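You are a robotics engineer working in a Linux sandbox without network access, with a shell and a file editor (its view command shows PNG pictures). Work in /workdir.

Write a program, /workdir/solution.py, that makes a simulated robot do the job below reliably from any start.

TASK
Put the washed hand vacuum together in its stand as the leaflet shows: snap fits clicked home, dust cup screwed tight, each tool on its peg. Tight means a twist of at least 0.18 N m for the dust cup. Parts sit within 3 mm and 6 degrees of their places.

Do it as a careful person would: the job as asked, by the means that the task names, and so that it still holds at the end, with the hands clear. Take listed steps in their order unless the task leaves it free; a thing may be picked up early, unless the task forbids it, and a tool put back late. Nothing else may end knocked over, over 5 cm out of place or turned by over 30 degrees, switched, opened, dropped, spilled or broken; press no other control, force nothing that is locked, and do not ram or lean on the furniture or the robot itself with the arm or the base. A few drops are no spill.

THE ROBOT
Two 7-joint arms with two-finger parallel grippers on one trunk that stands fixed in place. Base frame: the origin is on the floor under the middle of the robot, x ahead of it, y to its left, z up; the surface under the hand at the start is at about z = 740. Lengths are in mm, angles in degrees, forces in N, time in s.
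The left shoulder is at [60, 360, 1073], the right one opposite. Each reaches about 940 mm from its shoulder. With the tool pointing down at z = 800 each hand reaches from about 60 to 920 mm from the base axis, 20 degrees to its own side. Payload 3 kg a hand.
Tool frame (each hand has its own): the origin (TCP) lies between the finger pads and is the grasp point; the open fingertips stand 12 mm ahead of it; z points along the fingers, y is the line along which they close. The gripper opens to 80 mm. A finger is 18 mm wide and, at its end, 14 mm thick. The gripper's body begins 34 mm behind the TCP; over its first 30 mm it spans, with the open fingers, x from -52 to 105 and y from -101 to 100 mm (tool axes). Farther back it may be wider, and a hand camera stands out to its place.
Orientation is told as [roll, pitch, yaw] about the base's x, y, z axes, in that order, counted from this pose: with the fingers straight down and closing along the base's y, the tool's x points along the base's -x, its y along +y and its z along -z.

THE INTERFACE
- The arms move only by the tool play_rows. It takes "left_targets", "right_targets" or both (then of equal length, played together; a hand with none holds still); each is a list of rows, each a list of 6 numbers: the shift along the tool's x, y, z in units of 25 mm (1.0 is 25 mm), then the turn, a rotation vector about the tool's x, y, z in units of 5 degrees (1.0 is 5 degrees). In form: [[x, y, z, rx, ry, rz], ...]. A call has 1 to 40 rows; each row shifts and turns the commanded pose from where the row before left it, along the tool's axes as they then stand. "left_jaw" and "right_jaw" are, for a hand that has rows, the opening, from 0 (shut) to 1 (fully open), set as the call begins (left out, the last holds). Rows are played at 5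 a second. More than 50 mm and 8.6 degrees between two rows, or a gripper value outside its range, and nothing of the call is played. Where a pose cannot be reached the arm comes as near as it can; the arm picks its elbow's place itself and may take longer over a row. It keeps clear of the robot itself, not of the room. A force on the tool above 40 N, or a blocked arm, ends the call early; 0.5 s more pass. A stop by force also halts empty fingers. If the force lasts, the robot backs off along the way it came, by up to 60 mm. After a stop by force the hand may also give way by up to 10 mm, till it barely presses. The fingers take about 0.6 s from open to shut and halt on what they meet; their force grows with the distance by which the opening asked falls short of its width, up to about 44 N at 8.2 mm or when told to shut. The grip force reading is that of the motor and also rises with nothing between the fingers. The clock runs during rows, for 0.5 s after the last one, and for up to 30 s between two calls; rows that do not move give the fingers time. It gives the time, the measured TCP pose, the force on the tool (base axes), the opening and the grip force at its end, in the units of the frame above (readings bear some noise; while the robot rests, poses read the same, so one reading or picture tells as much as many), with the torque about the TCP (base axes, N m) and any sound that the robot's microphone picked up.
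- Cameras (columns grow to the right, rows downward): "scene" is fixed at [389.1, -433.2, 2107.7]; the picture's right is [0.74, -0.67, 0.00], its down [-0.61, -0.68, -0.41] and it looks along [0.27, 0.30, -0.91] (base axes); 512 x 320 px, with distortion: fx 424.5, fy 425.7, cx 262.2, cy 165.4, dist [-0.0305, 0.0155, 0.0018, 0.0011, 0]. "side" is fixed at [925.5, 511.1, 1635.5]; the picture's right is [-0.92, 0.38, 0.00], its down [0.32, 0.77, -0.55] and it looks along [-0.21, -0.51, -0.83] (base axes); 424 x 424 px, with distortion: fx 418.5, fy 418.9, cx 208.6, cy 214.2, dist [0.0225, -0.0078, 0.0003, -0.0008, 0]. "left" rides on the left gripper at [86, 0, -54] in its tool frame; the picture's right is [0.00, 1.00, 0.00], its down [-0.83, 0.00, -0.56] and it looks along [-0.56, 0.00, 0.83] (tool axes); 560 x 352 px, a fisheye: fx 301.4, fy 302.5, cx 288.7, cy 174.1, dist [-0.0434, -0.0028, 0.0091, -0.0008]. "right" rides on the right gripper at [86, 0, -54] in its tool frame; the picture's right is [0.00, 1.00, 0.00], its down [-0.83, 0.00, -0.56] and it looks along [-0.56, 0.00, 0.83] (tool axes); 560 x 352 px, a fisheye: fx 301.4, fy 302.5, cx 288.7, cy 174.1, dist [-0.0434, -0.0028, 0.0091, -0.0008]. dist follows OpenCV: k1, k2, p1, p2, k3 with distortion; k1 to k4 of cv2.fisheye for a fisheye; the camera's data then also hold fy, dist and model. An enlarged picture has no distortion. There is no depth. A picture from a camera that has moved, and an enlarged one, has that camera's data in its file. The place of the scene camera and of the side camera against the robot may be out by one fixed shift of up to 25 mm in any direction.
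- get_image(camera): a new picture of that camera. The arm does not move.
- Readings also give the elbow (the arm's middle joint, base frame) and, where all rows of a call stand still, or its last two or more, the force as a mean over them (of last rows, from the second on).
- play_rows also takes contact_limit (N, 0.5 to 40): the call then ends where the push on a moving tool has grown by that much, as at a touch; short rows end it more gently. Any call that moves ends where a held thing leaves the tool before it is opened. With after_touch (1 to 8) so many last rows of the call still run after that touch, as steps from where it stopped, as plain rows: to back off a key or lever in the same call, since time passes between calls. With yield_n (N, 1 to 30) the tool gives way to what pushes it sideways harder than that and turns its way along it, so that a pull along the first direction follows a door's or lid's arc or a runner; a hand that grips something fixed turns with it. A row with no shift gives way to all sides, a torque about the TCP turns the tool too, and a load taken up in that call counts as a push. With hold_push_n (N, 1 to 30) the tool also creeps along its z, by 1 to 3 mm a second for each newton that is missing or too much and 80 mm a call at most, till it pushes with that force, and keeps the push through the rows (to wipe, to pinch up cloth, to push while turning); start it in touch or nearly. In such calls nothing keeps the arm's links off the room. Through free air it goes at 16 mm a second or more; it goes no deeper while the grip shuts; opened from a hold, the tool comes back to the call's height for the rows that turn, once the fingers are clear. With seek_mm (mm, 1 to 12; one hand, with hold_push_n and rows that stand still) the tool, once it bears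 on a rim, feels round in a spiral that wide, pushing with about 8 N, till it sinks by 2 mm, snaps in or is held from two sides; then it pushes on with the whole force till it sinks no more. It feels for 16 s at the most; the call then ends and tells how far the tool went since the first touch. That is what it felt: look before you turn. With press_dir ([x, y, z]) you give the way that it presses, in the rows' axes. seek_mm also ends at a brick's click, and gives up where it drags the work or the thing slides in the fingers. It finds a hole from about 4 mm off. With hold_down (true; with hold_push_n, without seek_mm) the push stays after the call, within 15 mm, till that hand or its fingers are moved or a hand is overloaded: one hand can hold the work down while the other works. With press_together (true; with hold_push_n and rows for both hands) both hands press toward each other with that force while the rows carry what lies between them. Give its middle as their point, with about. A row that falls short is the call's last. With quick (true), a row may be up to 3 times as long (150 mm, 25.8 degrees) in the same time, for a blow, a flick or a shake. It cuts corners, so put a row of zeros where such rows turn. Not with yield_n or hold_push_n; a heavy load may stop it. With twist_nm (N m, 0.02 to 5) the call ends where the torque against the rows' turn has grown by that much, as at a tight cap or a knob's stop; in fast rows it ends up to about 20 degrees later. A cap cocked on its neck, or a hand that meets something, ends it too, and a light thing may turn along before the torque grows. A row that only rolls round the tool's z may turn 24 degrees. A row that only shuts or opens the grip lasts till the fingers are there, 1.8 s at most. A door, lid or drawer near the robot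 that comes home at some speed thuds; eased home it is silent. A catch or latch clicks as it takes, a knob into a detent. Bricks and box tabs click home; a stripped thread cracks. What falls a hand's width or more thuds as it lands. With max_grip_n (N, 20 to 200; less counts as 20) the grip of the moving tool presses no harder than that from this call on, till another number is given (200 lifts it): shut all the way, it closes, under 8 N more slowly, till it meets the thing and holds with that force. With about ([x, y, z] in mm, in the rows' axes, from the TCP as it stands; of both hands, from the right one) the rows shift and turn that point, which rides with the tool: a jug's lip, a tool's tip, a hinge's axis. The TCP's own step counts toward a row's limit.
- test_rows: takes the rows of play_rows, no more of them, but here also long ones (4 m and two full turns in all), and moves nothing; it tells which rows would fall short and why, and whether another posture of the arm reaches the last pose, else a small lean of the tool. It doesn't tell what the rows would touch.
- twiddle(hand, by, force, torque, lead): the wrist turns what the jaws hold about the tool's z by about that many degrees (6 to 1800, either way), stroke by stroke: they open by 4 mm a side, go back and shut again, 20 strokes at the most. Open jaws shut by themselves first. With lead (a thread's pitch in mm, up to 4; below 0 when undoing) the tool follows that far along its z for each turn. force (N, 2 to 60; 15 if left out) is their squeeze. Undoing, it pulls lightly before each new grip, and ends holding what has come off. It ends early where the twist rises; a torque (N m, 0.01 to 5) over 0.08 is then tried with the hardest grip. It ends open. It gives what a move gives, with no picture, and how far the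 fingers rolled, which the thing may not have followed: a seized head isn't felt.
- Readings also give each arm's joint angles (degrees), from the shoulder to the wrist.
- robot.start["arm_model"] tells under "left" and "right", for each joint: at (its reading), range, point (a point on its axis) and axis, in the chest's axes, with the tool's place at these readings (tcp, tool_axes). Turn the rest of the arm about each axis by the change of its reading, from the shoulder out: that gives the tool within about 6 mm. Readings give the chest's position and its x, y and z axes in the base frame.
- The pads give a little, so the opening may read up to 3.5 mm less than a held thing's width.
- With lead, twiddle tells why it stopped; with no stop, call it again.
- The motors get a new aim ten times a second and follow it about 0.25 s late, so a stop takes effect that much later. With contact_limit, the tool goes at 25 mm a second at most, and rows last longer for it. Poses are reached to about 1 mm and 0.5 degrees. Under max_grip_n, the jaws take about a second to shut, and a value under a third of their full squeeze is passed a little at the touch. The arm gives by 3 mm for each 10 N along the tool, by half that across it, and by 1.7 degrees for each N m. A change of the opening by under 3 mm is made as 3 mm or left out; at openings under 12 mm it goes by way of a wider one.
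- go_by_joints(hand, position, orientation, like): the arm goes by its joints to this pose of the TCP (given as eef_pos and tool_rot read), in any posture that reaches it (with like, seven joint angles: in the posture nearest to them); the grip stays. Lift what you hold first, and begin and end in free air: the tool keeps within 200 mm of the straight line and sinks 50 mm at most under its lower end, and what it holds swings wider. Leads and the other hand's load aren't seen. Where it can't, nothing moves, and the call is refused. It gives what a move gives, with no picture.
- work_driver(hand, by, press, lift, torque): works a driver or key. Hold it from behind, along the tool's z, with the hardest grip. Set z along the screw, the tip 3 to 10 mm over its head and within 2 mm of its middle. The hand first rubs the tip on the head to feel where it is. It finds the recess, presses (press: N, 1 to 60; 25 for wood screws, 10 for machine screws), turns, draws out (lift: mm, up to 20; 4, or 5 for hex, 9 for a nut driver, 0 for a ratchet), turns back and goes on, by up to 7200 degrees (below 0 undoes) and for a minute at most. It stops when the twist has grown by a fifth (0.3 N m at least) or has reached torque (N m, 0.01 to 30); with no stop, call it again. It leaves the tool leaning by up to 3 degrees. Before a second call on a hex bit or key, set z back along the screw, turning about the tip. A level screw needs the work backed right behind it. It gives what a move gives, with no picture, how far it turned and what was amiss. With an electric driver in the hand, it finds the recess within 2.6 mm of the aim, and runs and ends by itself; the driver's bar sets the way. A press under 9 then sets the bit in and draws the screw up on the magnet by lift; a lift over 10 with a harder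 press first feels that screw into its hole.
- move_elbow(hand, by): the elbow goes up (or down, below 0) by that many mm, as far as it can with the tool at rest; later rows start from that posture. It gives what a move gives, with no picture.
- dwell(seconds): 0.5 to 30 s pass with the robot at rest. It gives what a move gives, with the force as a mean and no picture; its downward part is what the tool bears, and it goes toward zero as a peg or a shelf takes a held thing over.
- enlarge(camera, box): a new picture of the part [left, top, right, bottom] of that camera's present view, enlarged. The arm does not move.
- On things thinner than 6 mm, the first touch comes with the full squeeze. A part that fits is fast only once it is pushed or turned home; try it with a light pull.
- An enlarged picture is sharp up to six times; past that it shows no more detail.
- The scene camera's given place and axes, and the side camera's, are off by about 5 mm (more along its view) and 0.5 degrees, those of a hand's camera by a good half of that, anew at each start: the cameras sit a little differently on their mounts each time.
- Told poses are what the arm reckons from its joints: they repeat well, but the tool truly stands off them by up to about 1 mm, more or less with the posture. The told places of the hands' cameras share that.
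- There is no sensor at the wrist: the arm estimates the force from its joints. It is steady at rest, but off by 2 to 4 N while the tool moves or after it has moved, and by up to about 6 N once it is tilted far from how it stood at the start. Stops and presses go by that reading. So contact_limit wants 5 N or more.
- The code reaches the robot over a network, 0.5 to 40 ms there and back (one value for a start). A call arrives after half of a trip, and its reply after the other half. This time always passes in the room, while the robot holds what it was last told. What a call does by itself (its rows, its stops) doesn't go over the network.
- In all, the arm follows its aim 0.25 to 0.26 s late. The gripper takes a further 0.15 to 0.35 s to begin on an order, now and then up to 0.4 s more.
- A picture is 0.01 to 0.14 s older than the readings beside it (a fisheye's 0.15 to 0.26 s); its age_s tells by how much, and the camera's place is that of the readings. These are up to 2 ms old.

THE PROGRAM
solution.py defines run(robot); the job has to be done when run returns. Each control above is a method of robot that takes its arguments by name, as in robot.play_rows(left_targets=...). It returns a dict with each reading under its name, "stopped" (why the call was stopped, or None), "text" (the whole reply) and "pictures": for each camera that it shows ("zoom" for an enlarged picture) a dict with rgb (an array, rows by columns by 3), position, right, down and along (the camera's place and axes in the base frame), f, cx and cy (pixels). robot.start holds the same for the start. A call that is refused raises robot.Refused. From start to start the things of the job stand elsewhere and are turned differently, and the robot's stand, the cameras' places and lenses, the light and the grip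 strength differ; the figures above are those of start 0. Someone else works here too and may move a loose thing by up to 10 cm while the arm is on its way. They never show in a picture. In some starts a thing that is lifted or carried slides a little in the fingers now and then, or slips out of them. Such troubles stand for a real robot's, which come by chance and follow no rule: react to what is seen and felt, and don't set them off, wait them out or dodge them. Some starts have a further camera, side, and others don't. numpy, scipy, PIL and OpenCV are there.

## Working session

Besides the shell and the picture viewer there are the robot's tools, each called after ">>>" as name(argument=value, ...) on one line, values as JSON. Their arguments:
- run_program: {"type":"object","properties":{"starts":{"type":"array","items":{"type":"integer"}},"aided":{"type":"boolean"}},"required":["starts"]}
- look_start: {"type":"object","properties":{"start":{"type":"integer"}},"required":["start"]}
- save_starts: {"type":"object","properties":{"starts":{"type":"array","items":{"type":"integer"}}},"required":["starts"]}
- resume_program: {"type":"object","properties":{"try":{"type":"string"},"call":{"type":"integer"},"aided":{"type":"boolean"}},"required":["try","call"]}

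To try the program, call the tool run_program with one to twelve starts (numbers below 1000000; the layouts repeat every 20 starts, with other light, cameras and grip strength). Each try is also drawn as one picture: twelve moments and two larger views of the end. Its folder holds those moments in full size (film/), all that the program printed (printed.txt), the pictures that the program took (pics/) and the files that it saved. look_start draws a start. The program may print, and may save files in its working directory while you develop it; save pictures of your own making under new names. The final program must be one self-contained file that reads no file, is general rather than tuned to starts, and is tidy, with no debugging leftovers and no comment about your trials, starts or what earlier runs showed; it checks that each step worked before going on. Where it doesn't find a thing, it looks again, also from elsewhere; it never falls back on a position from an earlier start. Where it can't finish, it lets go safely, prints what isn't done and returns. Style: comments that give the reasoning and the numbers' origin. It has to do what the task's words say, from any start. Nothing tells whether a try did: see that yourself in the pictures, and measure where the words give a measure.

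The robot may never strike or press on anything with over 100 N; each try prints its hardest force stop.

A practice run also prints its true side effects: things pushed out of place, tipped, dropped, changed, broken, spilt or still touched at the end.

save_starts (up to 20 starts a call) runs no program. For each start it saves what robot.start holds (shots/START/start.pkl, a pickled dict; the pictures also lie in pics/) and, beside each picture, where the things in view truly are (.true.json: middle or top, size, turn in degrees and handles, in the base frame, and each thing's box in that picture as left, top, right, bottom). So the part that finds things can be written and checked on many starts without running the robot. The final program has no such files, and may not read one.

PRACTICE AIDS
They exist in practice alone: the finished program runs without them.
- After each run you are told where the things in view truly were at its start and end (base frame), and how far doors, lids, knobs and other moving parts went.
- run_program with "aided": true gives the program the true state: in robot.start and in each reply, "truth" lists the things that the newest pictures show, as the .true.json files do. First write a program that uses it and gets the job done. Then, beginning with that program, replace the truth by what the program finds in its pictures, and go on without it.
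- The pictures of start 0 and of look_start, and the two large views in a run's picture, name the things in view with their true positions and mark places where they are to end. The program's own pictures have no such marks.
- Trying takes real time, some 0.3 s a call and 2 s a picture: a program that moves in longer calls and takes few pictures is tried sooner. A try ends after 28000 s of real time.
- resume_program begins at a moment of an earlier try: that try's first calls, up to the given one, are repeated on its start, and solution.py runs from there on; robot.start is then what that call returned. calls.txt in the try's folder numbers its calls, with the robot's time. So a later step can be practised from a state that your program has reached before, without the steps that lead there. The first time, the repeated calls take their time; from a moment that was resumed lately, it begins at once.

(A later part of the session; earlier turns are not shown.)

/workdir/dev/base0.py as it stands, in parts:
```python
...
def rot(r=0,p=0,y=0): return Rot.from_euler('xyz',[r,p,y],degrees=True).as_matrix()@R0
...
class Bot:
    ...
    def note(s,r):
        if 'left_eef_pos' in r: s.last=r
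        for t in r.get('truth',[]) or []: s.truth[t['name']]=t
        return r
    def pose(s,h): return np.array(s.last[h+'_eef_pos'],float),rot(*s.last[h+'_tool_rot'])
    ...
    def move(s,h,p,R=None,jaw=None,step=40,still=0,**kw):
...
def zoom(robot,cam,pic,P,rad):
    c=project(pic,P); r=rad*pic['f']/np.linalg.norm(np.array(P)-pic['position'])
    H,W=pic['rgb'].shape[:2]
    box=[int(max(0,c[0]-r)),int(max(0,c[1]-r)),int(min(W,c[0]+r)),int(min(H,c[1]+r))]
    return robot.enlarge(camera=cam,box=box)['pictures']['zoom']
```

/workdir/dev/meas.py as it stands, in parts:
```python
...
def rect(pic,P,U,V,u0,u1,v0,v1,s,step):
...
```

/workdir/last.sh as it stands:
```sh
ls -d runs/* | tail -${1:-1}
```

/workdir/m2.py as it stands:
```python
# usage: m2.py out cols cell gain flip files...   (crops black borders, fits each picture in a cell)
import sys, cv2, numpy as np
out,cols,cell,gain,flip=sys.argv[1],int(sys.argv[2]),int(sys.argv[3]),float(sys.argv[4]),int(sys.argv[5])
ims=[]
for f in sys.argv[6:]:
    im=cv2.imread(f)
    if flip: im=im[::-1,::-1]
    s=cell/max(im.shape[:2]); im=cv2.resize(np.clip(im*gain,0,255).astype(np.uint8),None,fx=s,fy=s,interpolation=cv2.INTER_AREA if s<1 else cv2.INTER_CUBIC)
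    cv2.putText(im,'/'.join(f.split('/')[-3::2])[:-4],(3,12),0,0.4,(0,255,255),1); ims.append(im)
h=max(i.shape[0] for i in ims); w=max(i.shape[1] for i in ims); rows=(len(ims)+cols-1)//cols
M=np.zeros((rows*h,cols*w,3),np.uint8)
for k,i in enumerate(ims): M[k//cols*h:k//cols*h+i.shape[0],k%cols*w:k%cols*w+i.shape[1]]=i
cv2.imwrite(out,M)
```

View /workdir/v/a.png

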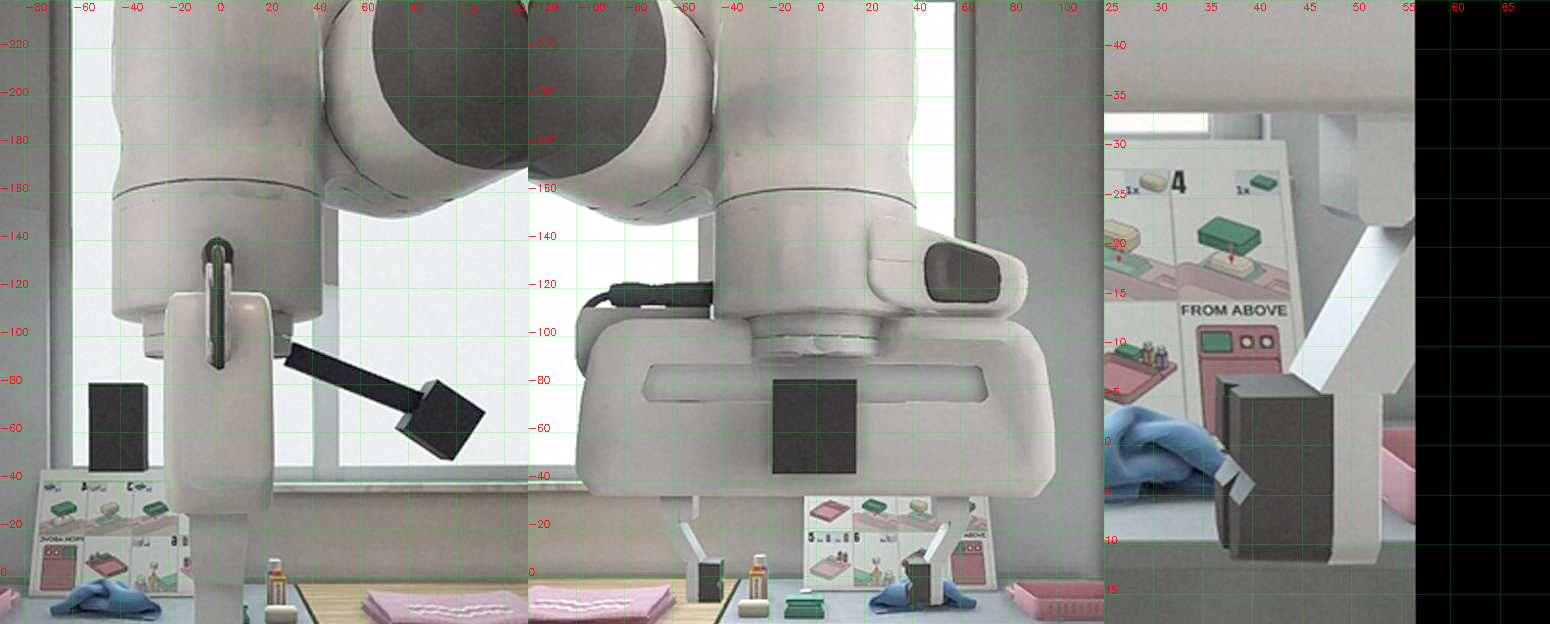

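```bash
cd /workdir; cat > dev/meas2.py <<'E'
import pickle,sys,json,glob; sys.path.insert(0,'dev')
from base0 import *
from meas import rect
def load(f):
    p=json.load(open(f[:-4]+'.json')); p={k:(np.array(v) if isinstance(v,list) else v) for k,v in p.items()}; p['rgb']=cv2.imread(f)[...,::-1]; return p
if __name__=='__main__':
    T,out=pickle.load(open('runs/005_start9/views.pkl','rb'))
    S=np.array(T['vacuum stand']['centre']); X,Y,Z=np.eye(3)
    ims=[]
    for i in (-3,-2,-1):
        ims.append(rect(out[i][2],S*[1,1,0]+[0,0,740],-Y,Z,-150,150,-10,60,5,10)[::-1])
    a=np.max(ims,0); 
    p=[o[2] for o in out if o[0]=='s']
    b=np.max([rect(q,S*[1,1,0]+[0,0,756],-Y,-X,-150,150,-70,70,5,10) for q in p[5:8]],0)
    cv2.imwrite('v/a.png',np.vstack([a,b]))
E
python3 dev/meas2.py
```

```text
(no output)
```

View /workdir/v/a.png

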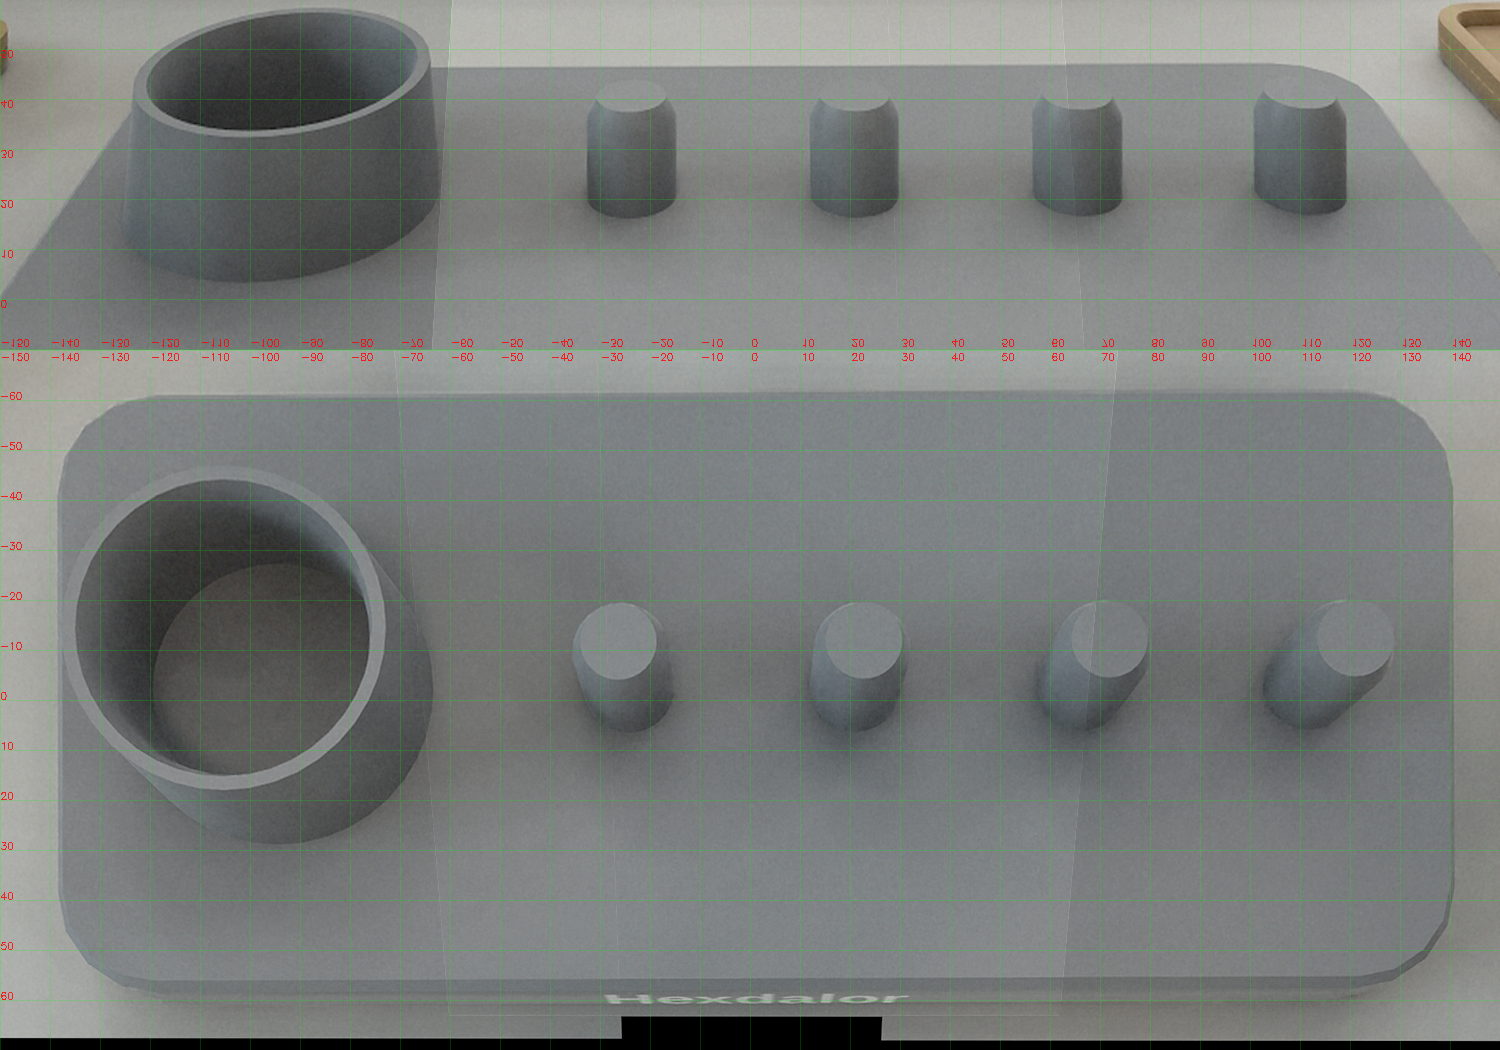

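```bash
cd /workdir; cat >> dev/base0.py <<'E'
def brief(r,h,tag=''):
    extra=[l for l in r['text'].split('\n') if not l.startswith(('left','right','chest','clock'))]
    print(tag,r.get('clock'),r.get(h+'_eef_pos'),r.get(h+'_tool_rot'),'F',r.get(h+'_wrist_force'),'T',r.get(h+'_torque'),'w',r.get(h+'_gripper_width'),r.get(h+'_grip_force'),extra)
class Exp(Bot):
    def fine(s,h,p,R=None,**kw):
        s.move(h,p,R,still=4,**kw); R=s.cmd[h][1]
        s.cmd[h]=s.pose(h)
        if np.linalg.norm(s.cmd[h][0]-p)>.3: s.move(h,p,R,still=3)
    def jaw(s,h,w,**kw):
        return s.note(s.r.play_rows(**{h+'_targets':[[0.]*6]*4,h+'_jaw':w/80},**kw))
    def where(s,h,*names):
        s.note(s.r.get_image(camera=h)); 
        for n in names: t=s.truth[n]; print('   truth',n,t['centre'],t['yaw'],t['tilt'],t['foot_top_z'])
    def pick(s,h,n,dz,yaw=0,off=(0,0),w=None,grip=200,hi=960):
        t=s.truth[n]; c=np.array(t['centre']); p=np.array([c[0]+off[0],c[1]+off[1],t['foot_top_z'][0]+dz])
        s.move(h,[*s.cmd[h][0][:2],max(hi,s.cmd[h][0][2])]); s.move(h,[*p[:2],hi],rot(0,0,yaw),jaw=(w or t['size'][0]+16)/80); s.fine(h,p+[0,0,50]); brief(s.move(h,p,step=15,still=2),h,'at '+n)
        brief(s.jaw(h,0,max_grip_n=grip),h,'shut'); brief(s.move(h,[*p[:2],hi],step=25,still=2),h,'lifted'); s.where(h,n)
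E
cat dev/base0.py > solution.py; cat >> solution.py <<'E'
def run(robot):
    b=Exp(robot); h='left'
    b.move('right',[500,-400,1050],rot())
    S=np.array(b.truth['vacuum stand']['centre'])*[1,1,0]+[0,95,0]
    b.pick(h,'battery pack',46,off=(2,0),hi=900)
    b.move(h,S+[0,0,900]); b.fine(h,S+[0,0,845])
    brief(b.move(h,S+[0,0,790],step=5,contact_limit=8),h,'touch')
    brief(b.note(robot.dwell(seconds=1)),h,'dwell')
    brief(b.note(robot.play_rows(left_targets=[[0]*6]*10,hold_push_n=15)),h,'push')
    brief(b.note(robot.dwell(seconds=1)),h,'dwell'); b.where(h,'battery pack')
    brief(b.jaw(h,70),h,'open'); b.cmd[h]=b.pose(h); brief(b.move(h,S+[0,0,900],still=4),h,'up'); b.where(h,'battery pack')
    b.pick(h,'motor unit',51,hi=930)
    b.move(h,S+[0,0,930]); b.fine(h,S+[0,0,885])
    brief(b.move(h,S+[0,0,850],step=3,contact_limit=6),h,'touch')
    for i in range(10): brief(b.move(h,b.cmd[h][0]-[0,0,1],still=3),h,'step')
    b.where(h,'motor unit')
    brief(b.jaw(h,70),h,'open'); b.cmd[h]=b.pose(h); brief(b.move(h,S+[0,0,960],still=4),h,'up'); b.where(h,'motor unit')
    b.pick(h,'sealing ring',9,hi=930,grip=20)
    b.move(h,S+[0,0,930]); b.fine(h,S+[0,0,895])
    brief(b.move(h,S+[0,0,865],step=3,contact_limit=6),h,'touch')
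    for i in range(3): brief(b.move(h,b.cmd[h][0]-[0,0,1],still=3),h,'step')
    b.where(h,'sealing ring')
    brief(b.jaw(h,70),h,'open'); b.cmd[h]=b.pose(h); brief(b.move(h,S+[0,0,960],still=4),h,'up'); b.where(h,'sealing ring')
E
```

```text
(no output)
```

>>> run_program(starts=[9], aided=true)

```text
start 9: the program ran to its end; ended at 91 s after 65 calls; force stops 1, the hardest at 55 N; side effects: none; picture: runs/006_start9/film.png
truly, at the start (base frame, mm): battery pack middle [753.0, 224.0, 780.0], turned -95.0 degrees; sealing ring middle [660.0, 132.0, 760.0], turned -95.0 degrees; foam sleeve middle [580.0, 255.0, 764.0], turned 1.0 degrees; mesh strainer middle [741.0, 94.0, 768.0], turned -128.0 degrees; extension tube middle [630.0, -443.0, 796.0], turned -173.0 degrees; crevice nozzle middle [605.0, -345.0, 788.0], turned -176.0 degrees; dusting brush middle [576.0, -460.0, 772.0], turned 41.0 degrees; mattress nozzle middle [679.0, -407.0, 775.0], turned -30.0 degrees; motor unit middle [669.0, 232.0, 787.0], turned -95.0 degrees; pleated filter middle [740.0, 171.0, 758.0], turned -101.0 degrees; dust cup middle [746.0, -368.0, 782.0], turned -87.0 degrees; nose cone middle [767.0, -435.0, 765.0], turned -81.0 degrees; vacuum parts tray middle [664.0, 182.0, 751.0], turned -95.0 degrees; nozzle tray middle [664.0, -423.0, 745.0], turned -87.0 degrees; vacuum stand middle [678.0, -130.0, 763.0], turned -90.0 degrees
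truly, at the end (base frame, mm): battery pack middle [678.0, -35.0, 794.0], turned -95.0 degrees; sealing ring middle [658.0, 132.0, 760.0], turned -104.0 degrees; foam sleeve middle [580.0, 255.0, 764.0], turned 1.0 degrees; mesh strainer middle [741.0, 94.0, 768.0], turned -128.0 degrees; extension tube middle [630.0, -443.0, 796.0], turned -173.0 degrees; crevice nozzle middle [605.0, -345.0, 788.0], turned -176.0 degrees; dusting brush middle [576.0, -460.0, 772.0], turned 41.0 degrees; mattress nozzle middle [679.0, -407.0, 775.0], turned -30.0 degrees; motor unit middle [678.0, -35.0, 859.0], turned -95.0 degrees; pleated filter middle [743.0, 170.0, 759.0], turned -14.0 degrees; dust cup middle [746.0, -368.0, 782.0], turned -87.0 degrees; nose cone middle [767.0, -435.0, 765.0], turned -81.0 degrees; vacuum stand middle [678.0, -130.0, 763.0], turned -90.0 degrees; vacuum leaflet middle [939.0, -117.0, 873.0], turned -90.0 degrees; vacuum parts tray middle [664.0, 182.0, 751.0], turned -95.0 degrees; nozzle tray middle [664.0, -423.0, 745.0], turned -87.0 degrees
.0 [678.6, -35.6, 870.0] [0.0, 0.0, 0.2] F [-2.4, 1.8, 11.4] T [0.15, 0.03, -0.01] w 48.3 30.4 []
step 57.3 [678.6, -35.4, 870.0] [-0.1, -0.1, 0.2] F [-2.1, 1.0, 12.7] T [0.14, 0.02, 0.0] w 48.3 29.8 []
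step 58.6 [678.8, -35.5, 869.9] [-0.1, -0.1, 0.2] F [-3.0, 1.8, 15.9] T [0.14, 0.07, -0.01] w 48.3 30.0 []
step 59.9 [678.8, -35.5, 869.9] [-0.1, -0.1, 0.2] F [-3.1, 1.9, 15.7] T [0.15, 0.05, -0.01] w 48.3 29.8 []
step 61.3 [678.7, -35.6, 869.9] [-0.1, -0.2, 0.2] F [-2.5, 2.5, 17.2] T [0.18, 0.05, -0.01] w 48.3 30.1 []
   truth motor unit [678.0, -36.0, 860.0] -95.0 0 [819.0, 901.0]
open 63.8 [678.4, -35.4, 870.2] [0.0, 0.0, 0.2] F [-1.6, 0.8, 1.9] T [0.02, -0.15, 0.01] w 70.3 0.0 []
up 65.8 [677.9, -35.0, 949.8] [0.0, 0.0, 0.2] F [0.0, -0.5, 1.0] T [0.03, 0.19, 0.07] w 70.3 0.0 []
   truth motor unit [678.0, -35.0, 860.0] -95.0 0 [819.0, 901.0]
at sealing ring 74.5 [659.2, 132.3, 767.5] [0.2, 0.1, 0.1] F [0.0, 0.4, 2.1] T [0.1, 0.14, 0.23] w 65.3 0.1 []
shut 76.8 [659.2, 132.3, 767.5] [0.2, 0.1, 0.1] F [0.0, 0.4, 2.1] T [0.11, 0.15, 0.23] w 48.1 17.3 []
lifted 78.0 [659.2, 131.8, 819.6] [0.0, 0.0, 0.0] F [1.0, 0.3, 1.5] T [-0.05, 0.13, -0.03] w 24.3 0.1 ['stopped in row 3 (left hand): the held thing left the tool; the commanded pose is now the measured one']
   truth sealing ring [658.0, 133.0, 760.0] -104.0 0 [758.0, 763.0]
touch 83.2 [681.5, -36.2, 912.6] [-0.4, -0.5, 0.1] F [-0.9, 0.0, 3.1] T [-0.04, 0.05, 0.16] w 0.0 2.1 ['stops so far: 1, the hardest at 55 N', "stopped in row 3 (left hand): the force on the tool changed by as much as was asked; the commanded pose now lies on the row's line, as far along as the tool got"]
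step 84.5 [681.5, -36.2, 912.6] [-0.4, -0.5, 0.0] F [-0.8, 0.1, 4.4] T [-0.05, 0.07, 0.16] w 0.0 1.9 ['stops so far: 1, the hardest at 55 N']
step 85.9 [681.5, -36.2, 912.6] [-0.4, -0.5, 0.1] F [-1.4, 0.3, 5.9] T [-0.04, 0.07, 0.16] w 0.0 2.0 ['stops so far: 1, the hardest at 55 N']
step 87.2 [681.7, -36.3, 912.6] [-0.4, -0.5, 0.0] F [-1.9, 0.7, 7.4] T [-0.03, 0.09, 0.15] w 0.0 2.0 ['stops so far: 1, the hardest at 55 N']
   truth sealing ring [658.0, 132.0, 760.0] -104.0 3 [757.0, 764.0]
open 89.5 [681.3, -36.2, 912.5] [-0.3, -0.4, 0.0] F [-1.1, -0.2, 1.7] T [-0.02, 0.02, 0.15] w 70.3 0.1 ['stops so far: 1, the hardest at 55 N']
up 91.3 [677.9, -34.5, 957.1] [-0.3, -0.4, 0.1] F [0.4, 0.3, -0.1] T [0.06, 0.04, 0.05] w 70.3 0.1 ['stops so far: 1, the hardest at 55 N']
   truth sealing ring [658.0, 132.0, 760.0] -104.0 3 [757.0, 764.0]
```

```bash
cd /workdir; cat $(sh last.sh)/printed.txt
```

```text
at battery pack 8.1 [755.9, 224.4, 792.0] [0.0, 0.0, 0.0] F [-0.5, -0.6, 0.5] T [0.08, 0.03, 0.09] w 65.0 0.1 []
shut 9.6 [755.9, 224.4, 792.0] [0.0, 0.0, 0.1] F [-0.2, -0.6, 0.7] T [0.05, 0.04, 0.1] w 48.7 29.8 []
lifted 11.5 [755.4, 224.0, 899.8] [0.0, 0.0, 0.0] F [-0.3, -0.2, -1.2] T [0.02, 0.02, 0.16] w 48.7 29.7 []
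   truth battery pack [753.0, 224.0, 888.0] -95.0 0 [854.0, 922.0]
touch 19.1 [679.6, -34.8, 805.8] [0.1, -0.2, 0.3] F [2.3, 1.3, 1.2] T [-0.11, -0.11, 0.25] w 48.7 29.6 ["stopped in row 10 (left hand): the force on the tool changed by as much as was asked; the commanded pose now lies on the row's line, as far along as the tool got"]
dwell 20.6 [679.6, -34.8, 805.8] [0.1, -0.2, 0.3] F [2.8, 1.1, 1.1] T [-0.09, -0.09, 0.25] w 48.7 30.2 []
push 23.1 [680.0, -35.3, 805.9] [0.0, -0.3, 0.2] F [1.9, 3.2, 11.8] T [0.15, 0.04, 0.08] w 48.7 30.3 []
dwell 24.6 [680.0, -35.3, 805.9] [0.0, -0.3, 0.2] F [2.2, 3.5, 11.5] T [0.07, 0.03, 0.12] w 48.7 30.3 []
   truth battery pack [678.0, -35.0, 794.0] -95.0 0 [760.0, 828.0]
open 27.7 [679.9, -35.2, 805.8] [0.0, -0.2, 0.2] F [-0.6, 1.5, 1.0] T [-0.19, -0.05, 0.11] w 69.7 0.1 []
up 29.6 [676.3, -34.1, 892.0] [0.0, -0.2, 0.2] F [0.0, 1.0, 0.3] T [-0.06, -0.06, 0.13] w 69.7 0.0 []
   truth battery pack [678.0, -35.0, 794.0] -95.0 0 [760.0, 828.0]
at motor unit 37.3 [669.4, 231.7, 796.9] [0.0, 0.2, 0.2] F [-1.1, -0.4, 0.5] T [0.05, -0.16, 0.16] w 64.7 0.0 []
shut 39.0 [669.4, 231.7, 796.9] [0.0, 0.2, 0.2] F [-0.7, -0.4, 0.4] T [0.05, -0.12, 0.16] w 48.2 29.6 []
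lifted 41.1 [668.9, 232.7, 929.9] [0.0, 0.0, 0.2] F [1.0, 0.1, -1.3] T [0.05, 0.11, 0.07] w 48.3 30.0 []
   truth motor unit [668.0, 232.0, 920.0] -95.0 0 [879.0, 961.0]
touch 48.1 [678.2, -34.7, 870.4] [0.0, 0.1, 0.2] F [-1.0, 0.7, 1.5] T [0.08, -0.07, -0.01] w 48.3 30.0 ["stopped in row 7 (left hand): the force on the tool changed by as much as was asked; the commanded pose now lies on the row's line, as far along as the tool got"]
step 49.4 [678.3, -34.7, 870.3] [0.0, 0.0, 0.2] F [-1.0, 0.7, 4.4] T [0.08, -0.05, -0.01] w 48.3 30.3 []
step 50.7 [678.3, -34.8, 870.3] [0.0, 0.0, 0.2] F [-1.2, 0.7, 6.5] T [0.11, -0.01, -0.01] w 48.3 29.8 []
step 52.0 [678.5, -34.9, 870.3] [0.0, 0.0, 0.2] F [-1.4, 0.9, 7.9] T [0.11, -0.01, -0.01] w 48.3 30.3 []
step 53.3 [678.4, -35.5, 870.1] [0.0, -0.1, 0.2] F [-1.1, 1.9, 9.5] T [0.12, -0.01, -0.01] w 48.3 30.3 []
step 54.7 [678.6, -35.6, 870.0] [0.0, 0.0, 0.2] F [-2.5, 1.9, 11.4] T [0.15, 0.05, -0.01] w 48.3 30.1 []
step 56.0 [678.6, -35.6, 870.0] [0.0, 0.0, 0.2] F [-2.4, 1.8, 11.4] T [0.15, 0.03, -0.01] w 48.3 30.4 []
step 57.3 [678.6, -35.4, 870.0] [-0.1, -0.1, 0.2] F [-2.1, 1.0, 12.7] T [0.14, 0.02, 0.0] w 48.3 29.8 []
step 58.6 [678.8, -35.5, 869.9] [-0.1, -0.1, 0.2] F [-3.0, 1.8, 15.9] T [0.14, 0.07, -0.01] w 48.3 30.0 []
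step 59.9 [678.8, -35.5, 869.9] [-0.1, -0.1, 0.2] F [-3.1, 1.9, 15.7] T [0.15, 0.05, -0.01] w 48.3 29.8 []
step 61.3 [678.7, -35.6, 869.9] [-0.1, -0.2, 0.2] F [-2.5, 2.5, 17.2] T [0.18, 0.05, -0.01] w 48.3 30.1 []
   truth motor unit [678.0, -36.0, 860.0] -95.0 0 [819.0, 901.0]
open 63.8 [678.4, -35.4, 870.2] [0.0, 0.0, 0.2] F [-1.6, 0.8, 1.9] T [0.02, -0.15, 0.01] w 70.3 0.0 []
up 65.8 [677.9, -35.0, 949.8] [0.0, 0.0, 0.2] F [0.0, -0.5, 1.0] T [0.03, 0.19, 0.07] w 70.3 0.0 []
   truth motor unit [678.0, -35.0, 860.0] -95.0 0 [819.0, 901.0]
at sealing ring 74.5 [659.2, 132.3, 767.5] [0.2, 0.1, 0.1] F [0.0, 0.4, 2.1] T [0.1, 0.14, 0.23] w 65.3 0.1 []
shut 76.8 [659.2, 132.3, 767.5] [0.2, 0.1, 0.1] F [0.0, 0.4, 2.1] T [0.11, 0.15, 0.23] w 48.1 17.3 []
lifted 78.0 [659.2, 131.8, 819.6] [0.0, 0.0, 0.0] F [1.0, 0.3, 1.5] T [-0.05, 0.13, -0.03] w 24.3 0.1 ['stopped in row 3 (left hand): the held thing left the tool; the commanded pose is now the measured one']
   truth sealing ring [658.0, 133.0, 760.0] -104.0 0 [758.0, 763.0]
touch 83.2 [681.5, -36.2, 912.6] [-0.4, -0.5, 0.1] F [-0.9, 0.0, 3.1] T [-0.04, 0.05, 0.16] w 0.0 2.1 ['stops so far: 1, the hardest at 55 N', "stopped in row 3 (left hand): the force on the tool changed by as much as was asked; the commanded pose now lies on the row's line, as far along as the tool got"]
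step 84.5 [681.5, -36.2, 912.6] [-0.4, -0.5, 0.0] F [-0.8, 0.1, 4.4] T [-0.05, 0.07, 0.16] w 0.0 1.9 ['stops so far: 1, the hardest at 55 N']
step 85.9 [681.5, -36.2, 912.6] [-0.4, -0.5, 0.1] F [-1.4, 0.3, 5.9] T [-0.04, 0.07, 0.16] w 0.0 2.0 ['stops so far: 1, the hardest at 55 N']
step 87.2 [681.7, -36.3, 912.6] [-0.4, -0.5, 0.0] F [-1.9, 0.7, 7.4] T [-0.03, 0.09, 0.15] w 0.0 2.0 ['stops so far: 1, the hardest at 55 N']
   truth sealing ring [658.0, 132.0, 760.0] -104.0 3 [757.0, 764.0]
open 89.5 [681.3, -36.2, 912.5] [-0.3, -0.4, 0.0] F [-1.1, -0.2, 1.7] T [-0.02, 0.02, 0.15] w 70.3 0.1 ['stops so far: 1, the hardest at 55 N']
up 91.3 [677.9, -34.5, 957.1] [-0.3, -0.4, 0.1] F [0.4, 0.3, -0.1] T [0.06, 0.04, 0.05] w 70.3 0.1 ['stops so far: 1, the hardest at 55 N']
   truth sealing ring [658.0, 132.0, 760.0] -104.0 3 [757.0, 764.0]
```

```bash
cd /workdir; sed -n 24,60p runs/006_start9/calls.txt | tr '\n' ';'; cat dev/base0.py > solution.py; cat >> solution.py <<'E'
def run(robot):
    b=Exp(robot); h='left'
    b.note(robot.dwell(seconds=.5)); b.cmd[h]=b.pose(h)
    S=np.array([678,-35,0.])
    brief(b.last,h)
    for f in (20,25,30):
        brief(b.note(robot.play_rows(left_targets=[[0]*6]*15,hold_push_n=f)),h,'push'); b.where(h,'motor unit')
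    brief(b.jaw(h,70),h,'open'); b.cmd[h]=b.pose(h); brief(b.move(h,S+[0,0,960],still=4),h,'up'); b.where(h,'motor unit')
    p=np.array([660,132,766.])
    b.move(h,[660,132,960],jaw=62/80); b.fine(h,p+[0,0,40]); brief(b.move(h,p,step=10,still=3),h,'at')
    b.cmd[h]=b.pose(h); b.move(h,p,still=3)
    brief(b.jaw(h,0,max_grip_n=20),h,'shut'); pic=robot.get_image(camera=h)['pictures'][h]; zoom(robot,h,pic,[660,132,761],40)
    for dz in (3,6,10,20,40,80,160):
        brief(b.move(h,p+[0,0,dz],step=10,still=2),h,'lift'); b.where(h,'sealing ring')
        if b.last['stopped']: return
    b.move(h,S+[0,0,930]); b.fine(h,S+[0,0,905]); pic=robot.get_image(camera=h)['pictures'][h]; zoom(robot,h,pic,S+[0,0,890],40)
    brief(b.move(h,S+[0,0,865],step=3,contact_limit=6),h,'touch')
    for i in range(3): brief(b.move(h,b.cmd[h][0]-[0,0,1],still=3),h,'step')
    b.where(h,'sealing ring')
    brief(b.jaw(h,70),h,'open'); b.cmd[h]=b.pose(h); brief(b.move(h,S+[0,0,930],still=4),h,'up'); b.where(h,'sealing ring'); pic=robot.get_image(camera=h)['pictures'][h]; zoom(robot,h,pic,S+[0,0,880],40)
E
```

```text
24 35.6 s play_rows;25 37.3 s play_rows;26 39.0 s play_rows;27 41.1 s play_rows;28 41.2 s get_image;29 43.1 s play_rows;30 44.8 s play_rows;31 46.1 s play_rows;32 48.1 s play_rows;33 49.4 s play_rows;34 50.7 s play_rows;35 52.0 s play_rows;36 53.3 s play_rows;37 54.7 s play_rows;38 56.0 s play_rows;39 57.3 s play_rows;40 58.6 s play_rows;41 59.9 s play_rows;42 61.3 s play_rows;43 61.3 s get_image;44 63.8 s play_rows;45 65.8 s play_rows;46 65.8 s get_image;47 66.5 s play_rows;48 68.8 s play_rows;49 71.4 s play_rows;50 72.8 s play_rows;51 74.5 s play_rows;52 76.8 s play_rows;53 78.0 s play_rows;54 78.0 s get_image;55 79.7 s play_rows;56 81.2 s play_rows;57 82.1 s play_rows;58 83.2 s play_rows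;59 84.5 s play_rows;60 85.9 s play_rows;
```

>>> resume_program(try="runs/006_start9", call=43, aided=true)

```text
start 9: the program ran to its end; ended at 93 s after 26 calls; force stops 0; side effects: none; picture: runs/007_start9/film.png
truly, at the start (base frame, mm): battery pack middle [753.0, 224.0, 780.0], turned -95.0 degrees; sealing ring middle [660.0, 132.0, 760.0], turned -95.0 degrees; foam sleeve middle [580.0, 255.0, 764.0], turned 1.0 degrees; mesh strainer middle [741.0, 94.0, 768.0], turned -128.0 degrees; extension tube middle [630.0, -443.0, 796.0], turned -173.0 degrees; crevice nozzle middle [605.0, -345.0, 788.0], turned -176.0 degrees; dusting brush middle [576.0, -460.0, 772.0], turned 41.0 degrees; mattress nozzle middle [679.0, -407.0, 775.0], turned -30.0 degrees; motor unit middle [669.0, 232.0, 787.0], turned -95.0 degrees; pleated filter middle [740.0, 171.0, 758.0], turned -101.0 degrees; dust cup middle [746.0, -368.0, 782.0], turned -87.0 degrees; nose cone middle [767.0, -435.0, 765.0], turned -81.0 degrees; vacuum parts tray middle [664.0, 182.0, 751.0], turned -95.0 degrees; nozzle tray middle [664.0, -423.0, 745.0], turned -87.0 degrees; vacuum stand middle [678.0, -130.0, 763.0], turned -90.0 degrees
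truly, at the end (base frame, mm): battery pack middle [678.0, -35.0, 794.0], turned -95.0 degrees; sealing ring middle [660.0, 129.0, 760.0], turned -105.0 degrees; foam sleeve middle [578.0, 259.0, 764.0], turned 1.0 degrees; mesh strainer middle [740.0, 97.0, 768.0], turned -127.0 degrees; extension tube middle [630.0, -443.0, 796.0], turned -173.0 degrees; crevice nozzle middle [605.0, -345.0, 788.0], turned -176.0 degrees; dusting brush middle [576.0, -460.0, 772.0], turned 41.0 degrees; mattress nozzle middle [679.0, -407.0, 775.0], turned -30.0 degrees; motor unit middle [678.0, -35.0, 859.0], turned -95.0 degrees; pleated filter middle [741.0, 169.0, 759.0], turned -15.0 degrees; dust cup middle [746.0, -368.0, 782.0], turned -87.0 degrees; nose cone middle [767.0, -435.0, 765.0], turned -81.0 degrees; vacuum parts tray middle [664.0, 183.0, 751.0], turned -96.0 degrees; vacuum stand middle [678.0, -130.0, 763.0], turned -90.0 degrees; nozzle tray middle [664.0, -423.0, 745.0], turned -87.0 degrees; vacuum leaflet middle [939.0, -117.0, 873.0], turned -90.0 degrees
 62.3 [678.6, -35.6, 869.9] [-0.1, -0.2, 0.2] F [-2.6, 2.5, 17.3] T [0.18, 0.03, -0.02] w 48.3 30.1 []
push 65.8 [678.8, -35.6, 869.9] [-0.1, -0.2, 0.2] F [-2.8, 2.7, 18.8] T [0.2, 0.06, -0.02] w 48.3 29.7 []
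   truth motor unit [678.0, -36.0, 860.0] -95.0 0 [819.0, 901.0]
push 69.4 [679.0, -35.2, 869.0] [0.0, -0.3, 0.2] F [-5.1, 4.6, 24.3] T [0.25, 0.03, 0.03] w 48.3 30.5 ['heard: snap']
   truth motor unit [678.0, -35.0, 859.0] -95.0 0 [818.0, 900.0]
push 72.9 [679.3, -35.2, 869.0] [0.0, -0.4, 0.2] F [-7.5, 6.1, 29.3] T [0.28, 0.02, 0.05] w 48.3 30.3 []
   truth motor unit [679.0, -35.0, 859.0] -95.0 0 [818.0, 900.0]
open 75.3 [679.2, -35.0, 869.1] [0.0, -0.5, 0.3] F [-1.1, 0.7, 1.9] T [0.05, -0.1, 0.11] w 70.3 0.0 []
up 77.2 [677.6, -34.8, 943.5] [-0.3, 0.0, 0.3] F [-0.2, -0.7, 0.6] T [0.06, -0.08, 0.23] w 70.3 0.1 []
   truth motor unit [678.0, -35.0, 859.0] -95.0 0 [818.0, 900.0]
at 84.1 [660.4, 131.9, 766.1] [0.1, -0.4, 0.1] F [-0.4, -0.7, 2.2] T [0.2, 0.14, 0.15] w 62.3 0.1 []
shut 87.6 [660.4, 131.9, 766.1] [0.1, -0.4, 0.1] F [-0.4, -0.7, 2.1] T [0.19, 0.14, 0.14] w 48.1 17.7 []
lift 89.4 [660.6, 131.9, 769.0] [0.1, -0.4, 0.1] F [-0.3, -0.3, 1.0] T [0.21, 0.14, 0.1] w 48.0 19.8 []
   truth sealing ring [660.0, 132.0, 762.0] -95.0 0 [759.0, 764.0]
lift 91.0 [660.5, 132.1, 772.4] [0.2, -0.4, 0.1] F [-0.4, 0.3, 0.6] T [0.33, 0.09, 0.01] w 37.3 17.1 []
   truth sealing ring [659.0, 132.0, 764.0] -98.0 0 [762.0, 767.0]
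lift 92.2 [659.7, 132.3, 775.1] [0.2, -0.4, 0.2] F [-0.2, -0.5, -1.8] T [0.1, 0.14, 0.02] w 37.2 17.3 []
   truth sealing ring [659.0, 132.0, 767.0] -103.0 1 [764.0, 770.0]
lift 93.3 [660.0, 132.2, 785.9] [0.1, -0.5, 0.1] F [0.3, -1.2, 1.5] T [0.4, 0.03, -0.05] w 17.1 0.0 ['stopped in row 3 (left hand): the held thing left the tool; the commanded pose is now the measured one']
   truth sealing ring [660.0, 129.0, 760.0] -105.0 16 [749.0, 772.0]
```

```bash
cd /workdir; head -22 $(sh last.sh)/printed.txt; python3 m2.py v/a.png 3 400 1.1 1 $(sh last.sh)/pics/*zoom.png
```

```text
 62.3 [678.6, -35.6, 869.9] [-0.1, -0.2, 0.2] F [-2.6, 2.5, 17.3] T [0.18, 0.03, -0.02] w 48.3 30.1 []
push 65.8 [678.8, -35.6, 869.9] [-0.1, -0.2, 0.2] F [-2.8, 2.7, 18.8] T [0.2, 0.06, -0.02] w 48.3 29.7 []
   truth motor unit [678.0, -36.0, 860.0] -95.0 0 [819.0, 901.0]
push 69.4 [679.0, -35.2, 869.0] [0.0, -0.3, 0.2] F [-5.1, 4.6, 24.3] T [0.25, 0.03, 0.03] w 48.3 30.5 ['heard: snap']
   truth motor unit [678.0, -35.0, 859.0] -95.0 0 [818.0, 900.0]
push 72.9 [679.3, -35.2, 869.0] [0.0, -0.4, 0.2] F [-7.5, 6.1, 29.3] T [0.28, 0.02, 0.05] w 48.3 30.3 []
   truth motor unit [679.0, -35.0, 859.0] -95.0 0 [818.0, 900.0]
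open 75.3 [679.2, -35.0, 869.1] [0.0, -0.5, 0.3] F [-1.1, 0.7, 1.9] T [0.05, -0.1, 0.11] w 70.3 0.0 []
up 77.2 [677.6, -34.8, 943.5] [-0.3, 0.0, 0.3] F [-0.2, -0.7, 0.6] T [0.06, -0.08, 0.23] w 70.3 0.1 []
   truth motor unit [678.0, -35.0, 859.0] -95.0 0 [818.0, 900.0]
at 84.1 [660.4, 131.9, 766.1] [0.1, -0.4, 0.1] F [-0.4, -0.7, 2.2] T [0.2, 0.14, 0.15] w 62.3 0.1 []
shut 87.6 [660.4, 131.9, 766.1] [0.1, -0.4, 0.1] F [-0.4, -0.7, 2.1] T [0.19, 0.14, 0.14] w 48.1 17.7 []
lift 89.4 [660.6, 131.9, 769.0] [0.1, -0.4, 0.1] F [-0.3, -0.3, 1.0] T [0.21, 0.14, 0.1] w 48.0 19.8 []
   truth sealing ring [660.0, 132.0, 762.0] -95.0 0 [759.0, 764.0]
lift 91.0 [660.5, 132.1, 772.4] [0.2, -0.4, 0.1] F [-0.4, 0.3, 0.6] T [0.33, 0.09, 0.01] w 37.3 17.1 []
   truth sealing ring [659.0, 132.0, 764.0] -98.0 0 [762.0, 767.0]
lift 92.2 [659.7, 132.3, 775.1] [0.2, -0.4, 0.2] F [-0.2, -0.5, -1.8] T [0.1, 0.14, 0.02] w 37.2 17.3 []
   truth sealing ring [659.0, 132.0, 767.0] -103.0 1 [764.0, 770.0]
lift 93.3 [660.0, 132.2, 785.9] [0.1, -0.5, 0.1] F [0.3, -1.2, 1.5] T [0.4, 0.03, -0.05] w 17.1 0.0 ['stopped in row 3 (left hand): the held thing left the tool; the commanded pose is now the measured one']
   truth sealing ring [660.0, 129.0, 760.0] -105.0 16 [749.0, 772.0]
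```

View /workdir/v/a.png

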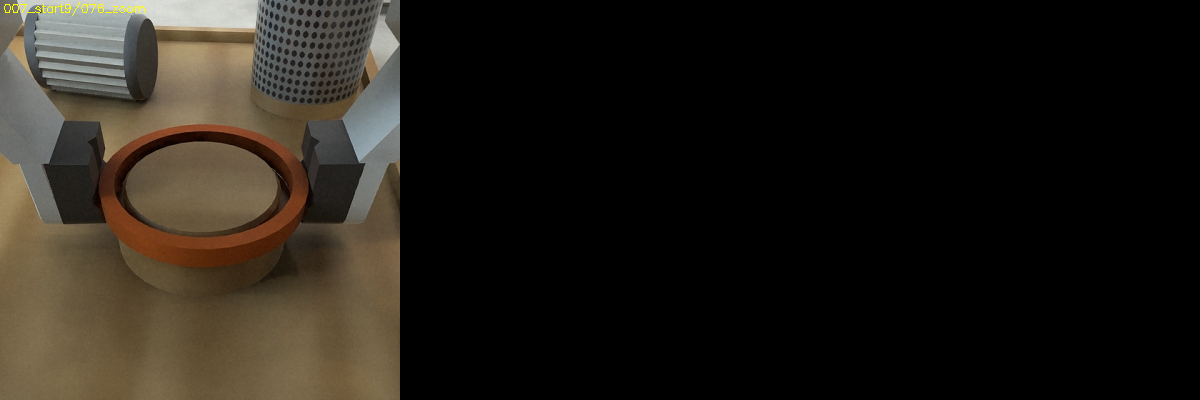

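```bash
cd /workdir; cat > dev/meas3.py <<'E'
import pickle,sys,json,glob; sys.path.insert(0,'dev')
from base0 import *
from meas import rect
from meas2 import load
def truth(s):
    T={}
    for f in glob.glob(f'shots/{s}/pics/*.true.json'):
        for t in json.load(open(f))['things']: T[t['name']]=t
    return T
if __name__=='__main__':
    ims=[]
    for s,k,n in [(0,11,'battery pack'),(5,12,'motor unit'),(5,16,'sealing ring'),(5,14,'foam sleeve'),(5,15,'mesh strainer'),(5,20,'dust cup'),(0,21,'nose cone'),(0,22,'extension tube'),(0,23,'crevice nozzle'),(0,24,'dusting brush'),(0,25,'mattress nozzle')]:
        p=load(f'runs/004_start{s}/pics/{k:03d}_zoom.png'); t=truth(s)[n]; c=np.array(t['centre']); c[2]=t['foot_top_z'][0]
        d=c-p['position']; d[2]=0; d/=np.linalg.norm(d); U=np.cross(d,[0,0,1])
        ims.append(rect(p,c,U,np.array([0,0,-1.]),-32,32,-106,14,4.6,10))
    ims.append(ims[0]*0)
    cv2.imwrite('v/a.png',np.vstack([np.hstack(ims[:6]),np.hstack(ims[6:])]))
E
python3 dev/meas3.py
```

```text
(no output)
```

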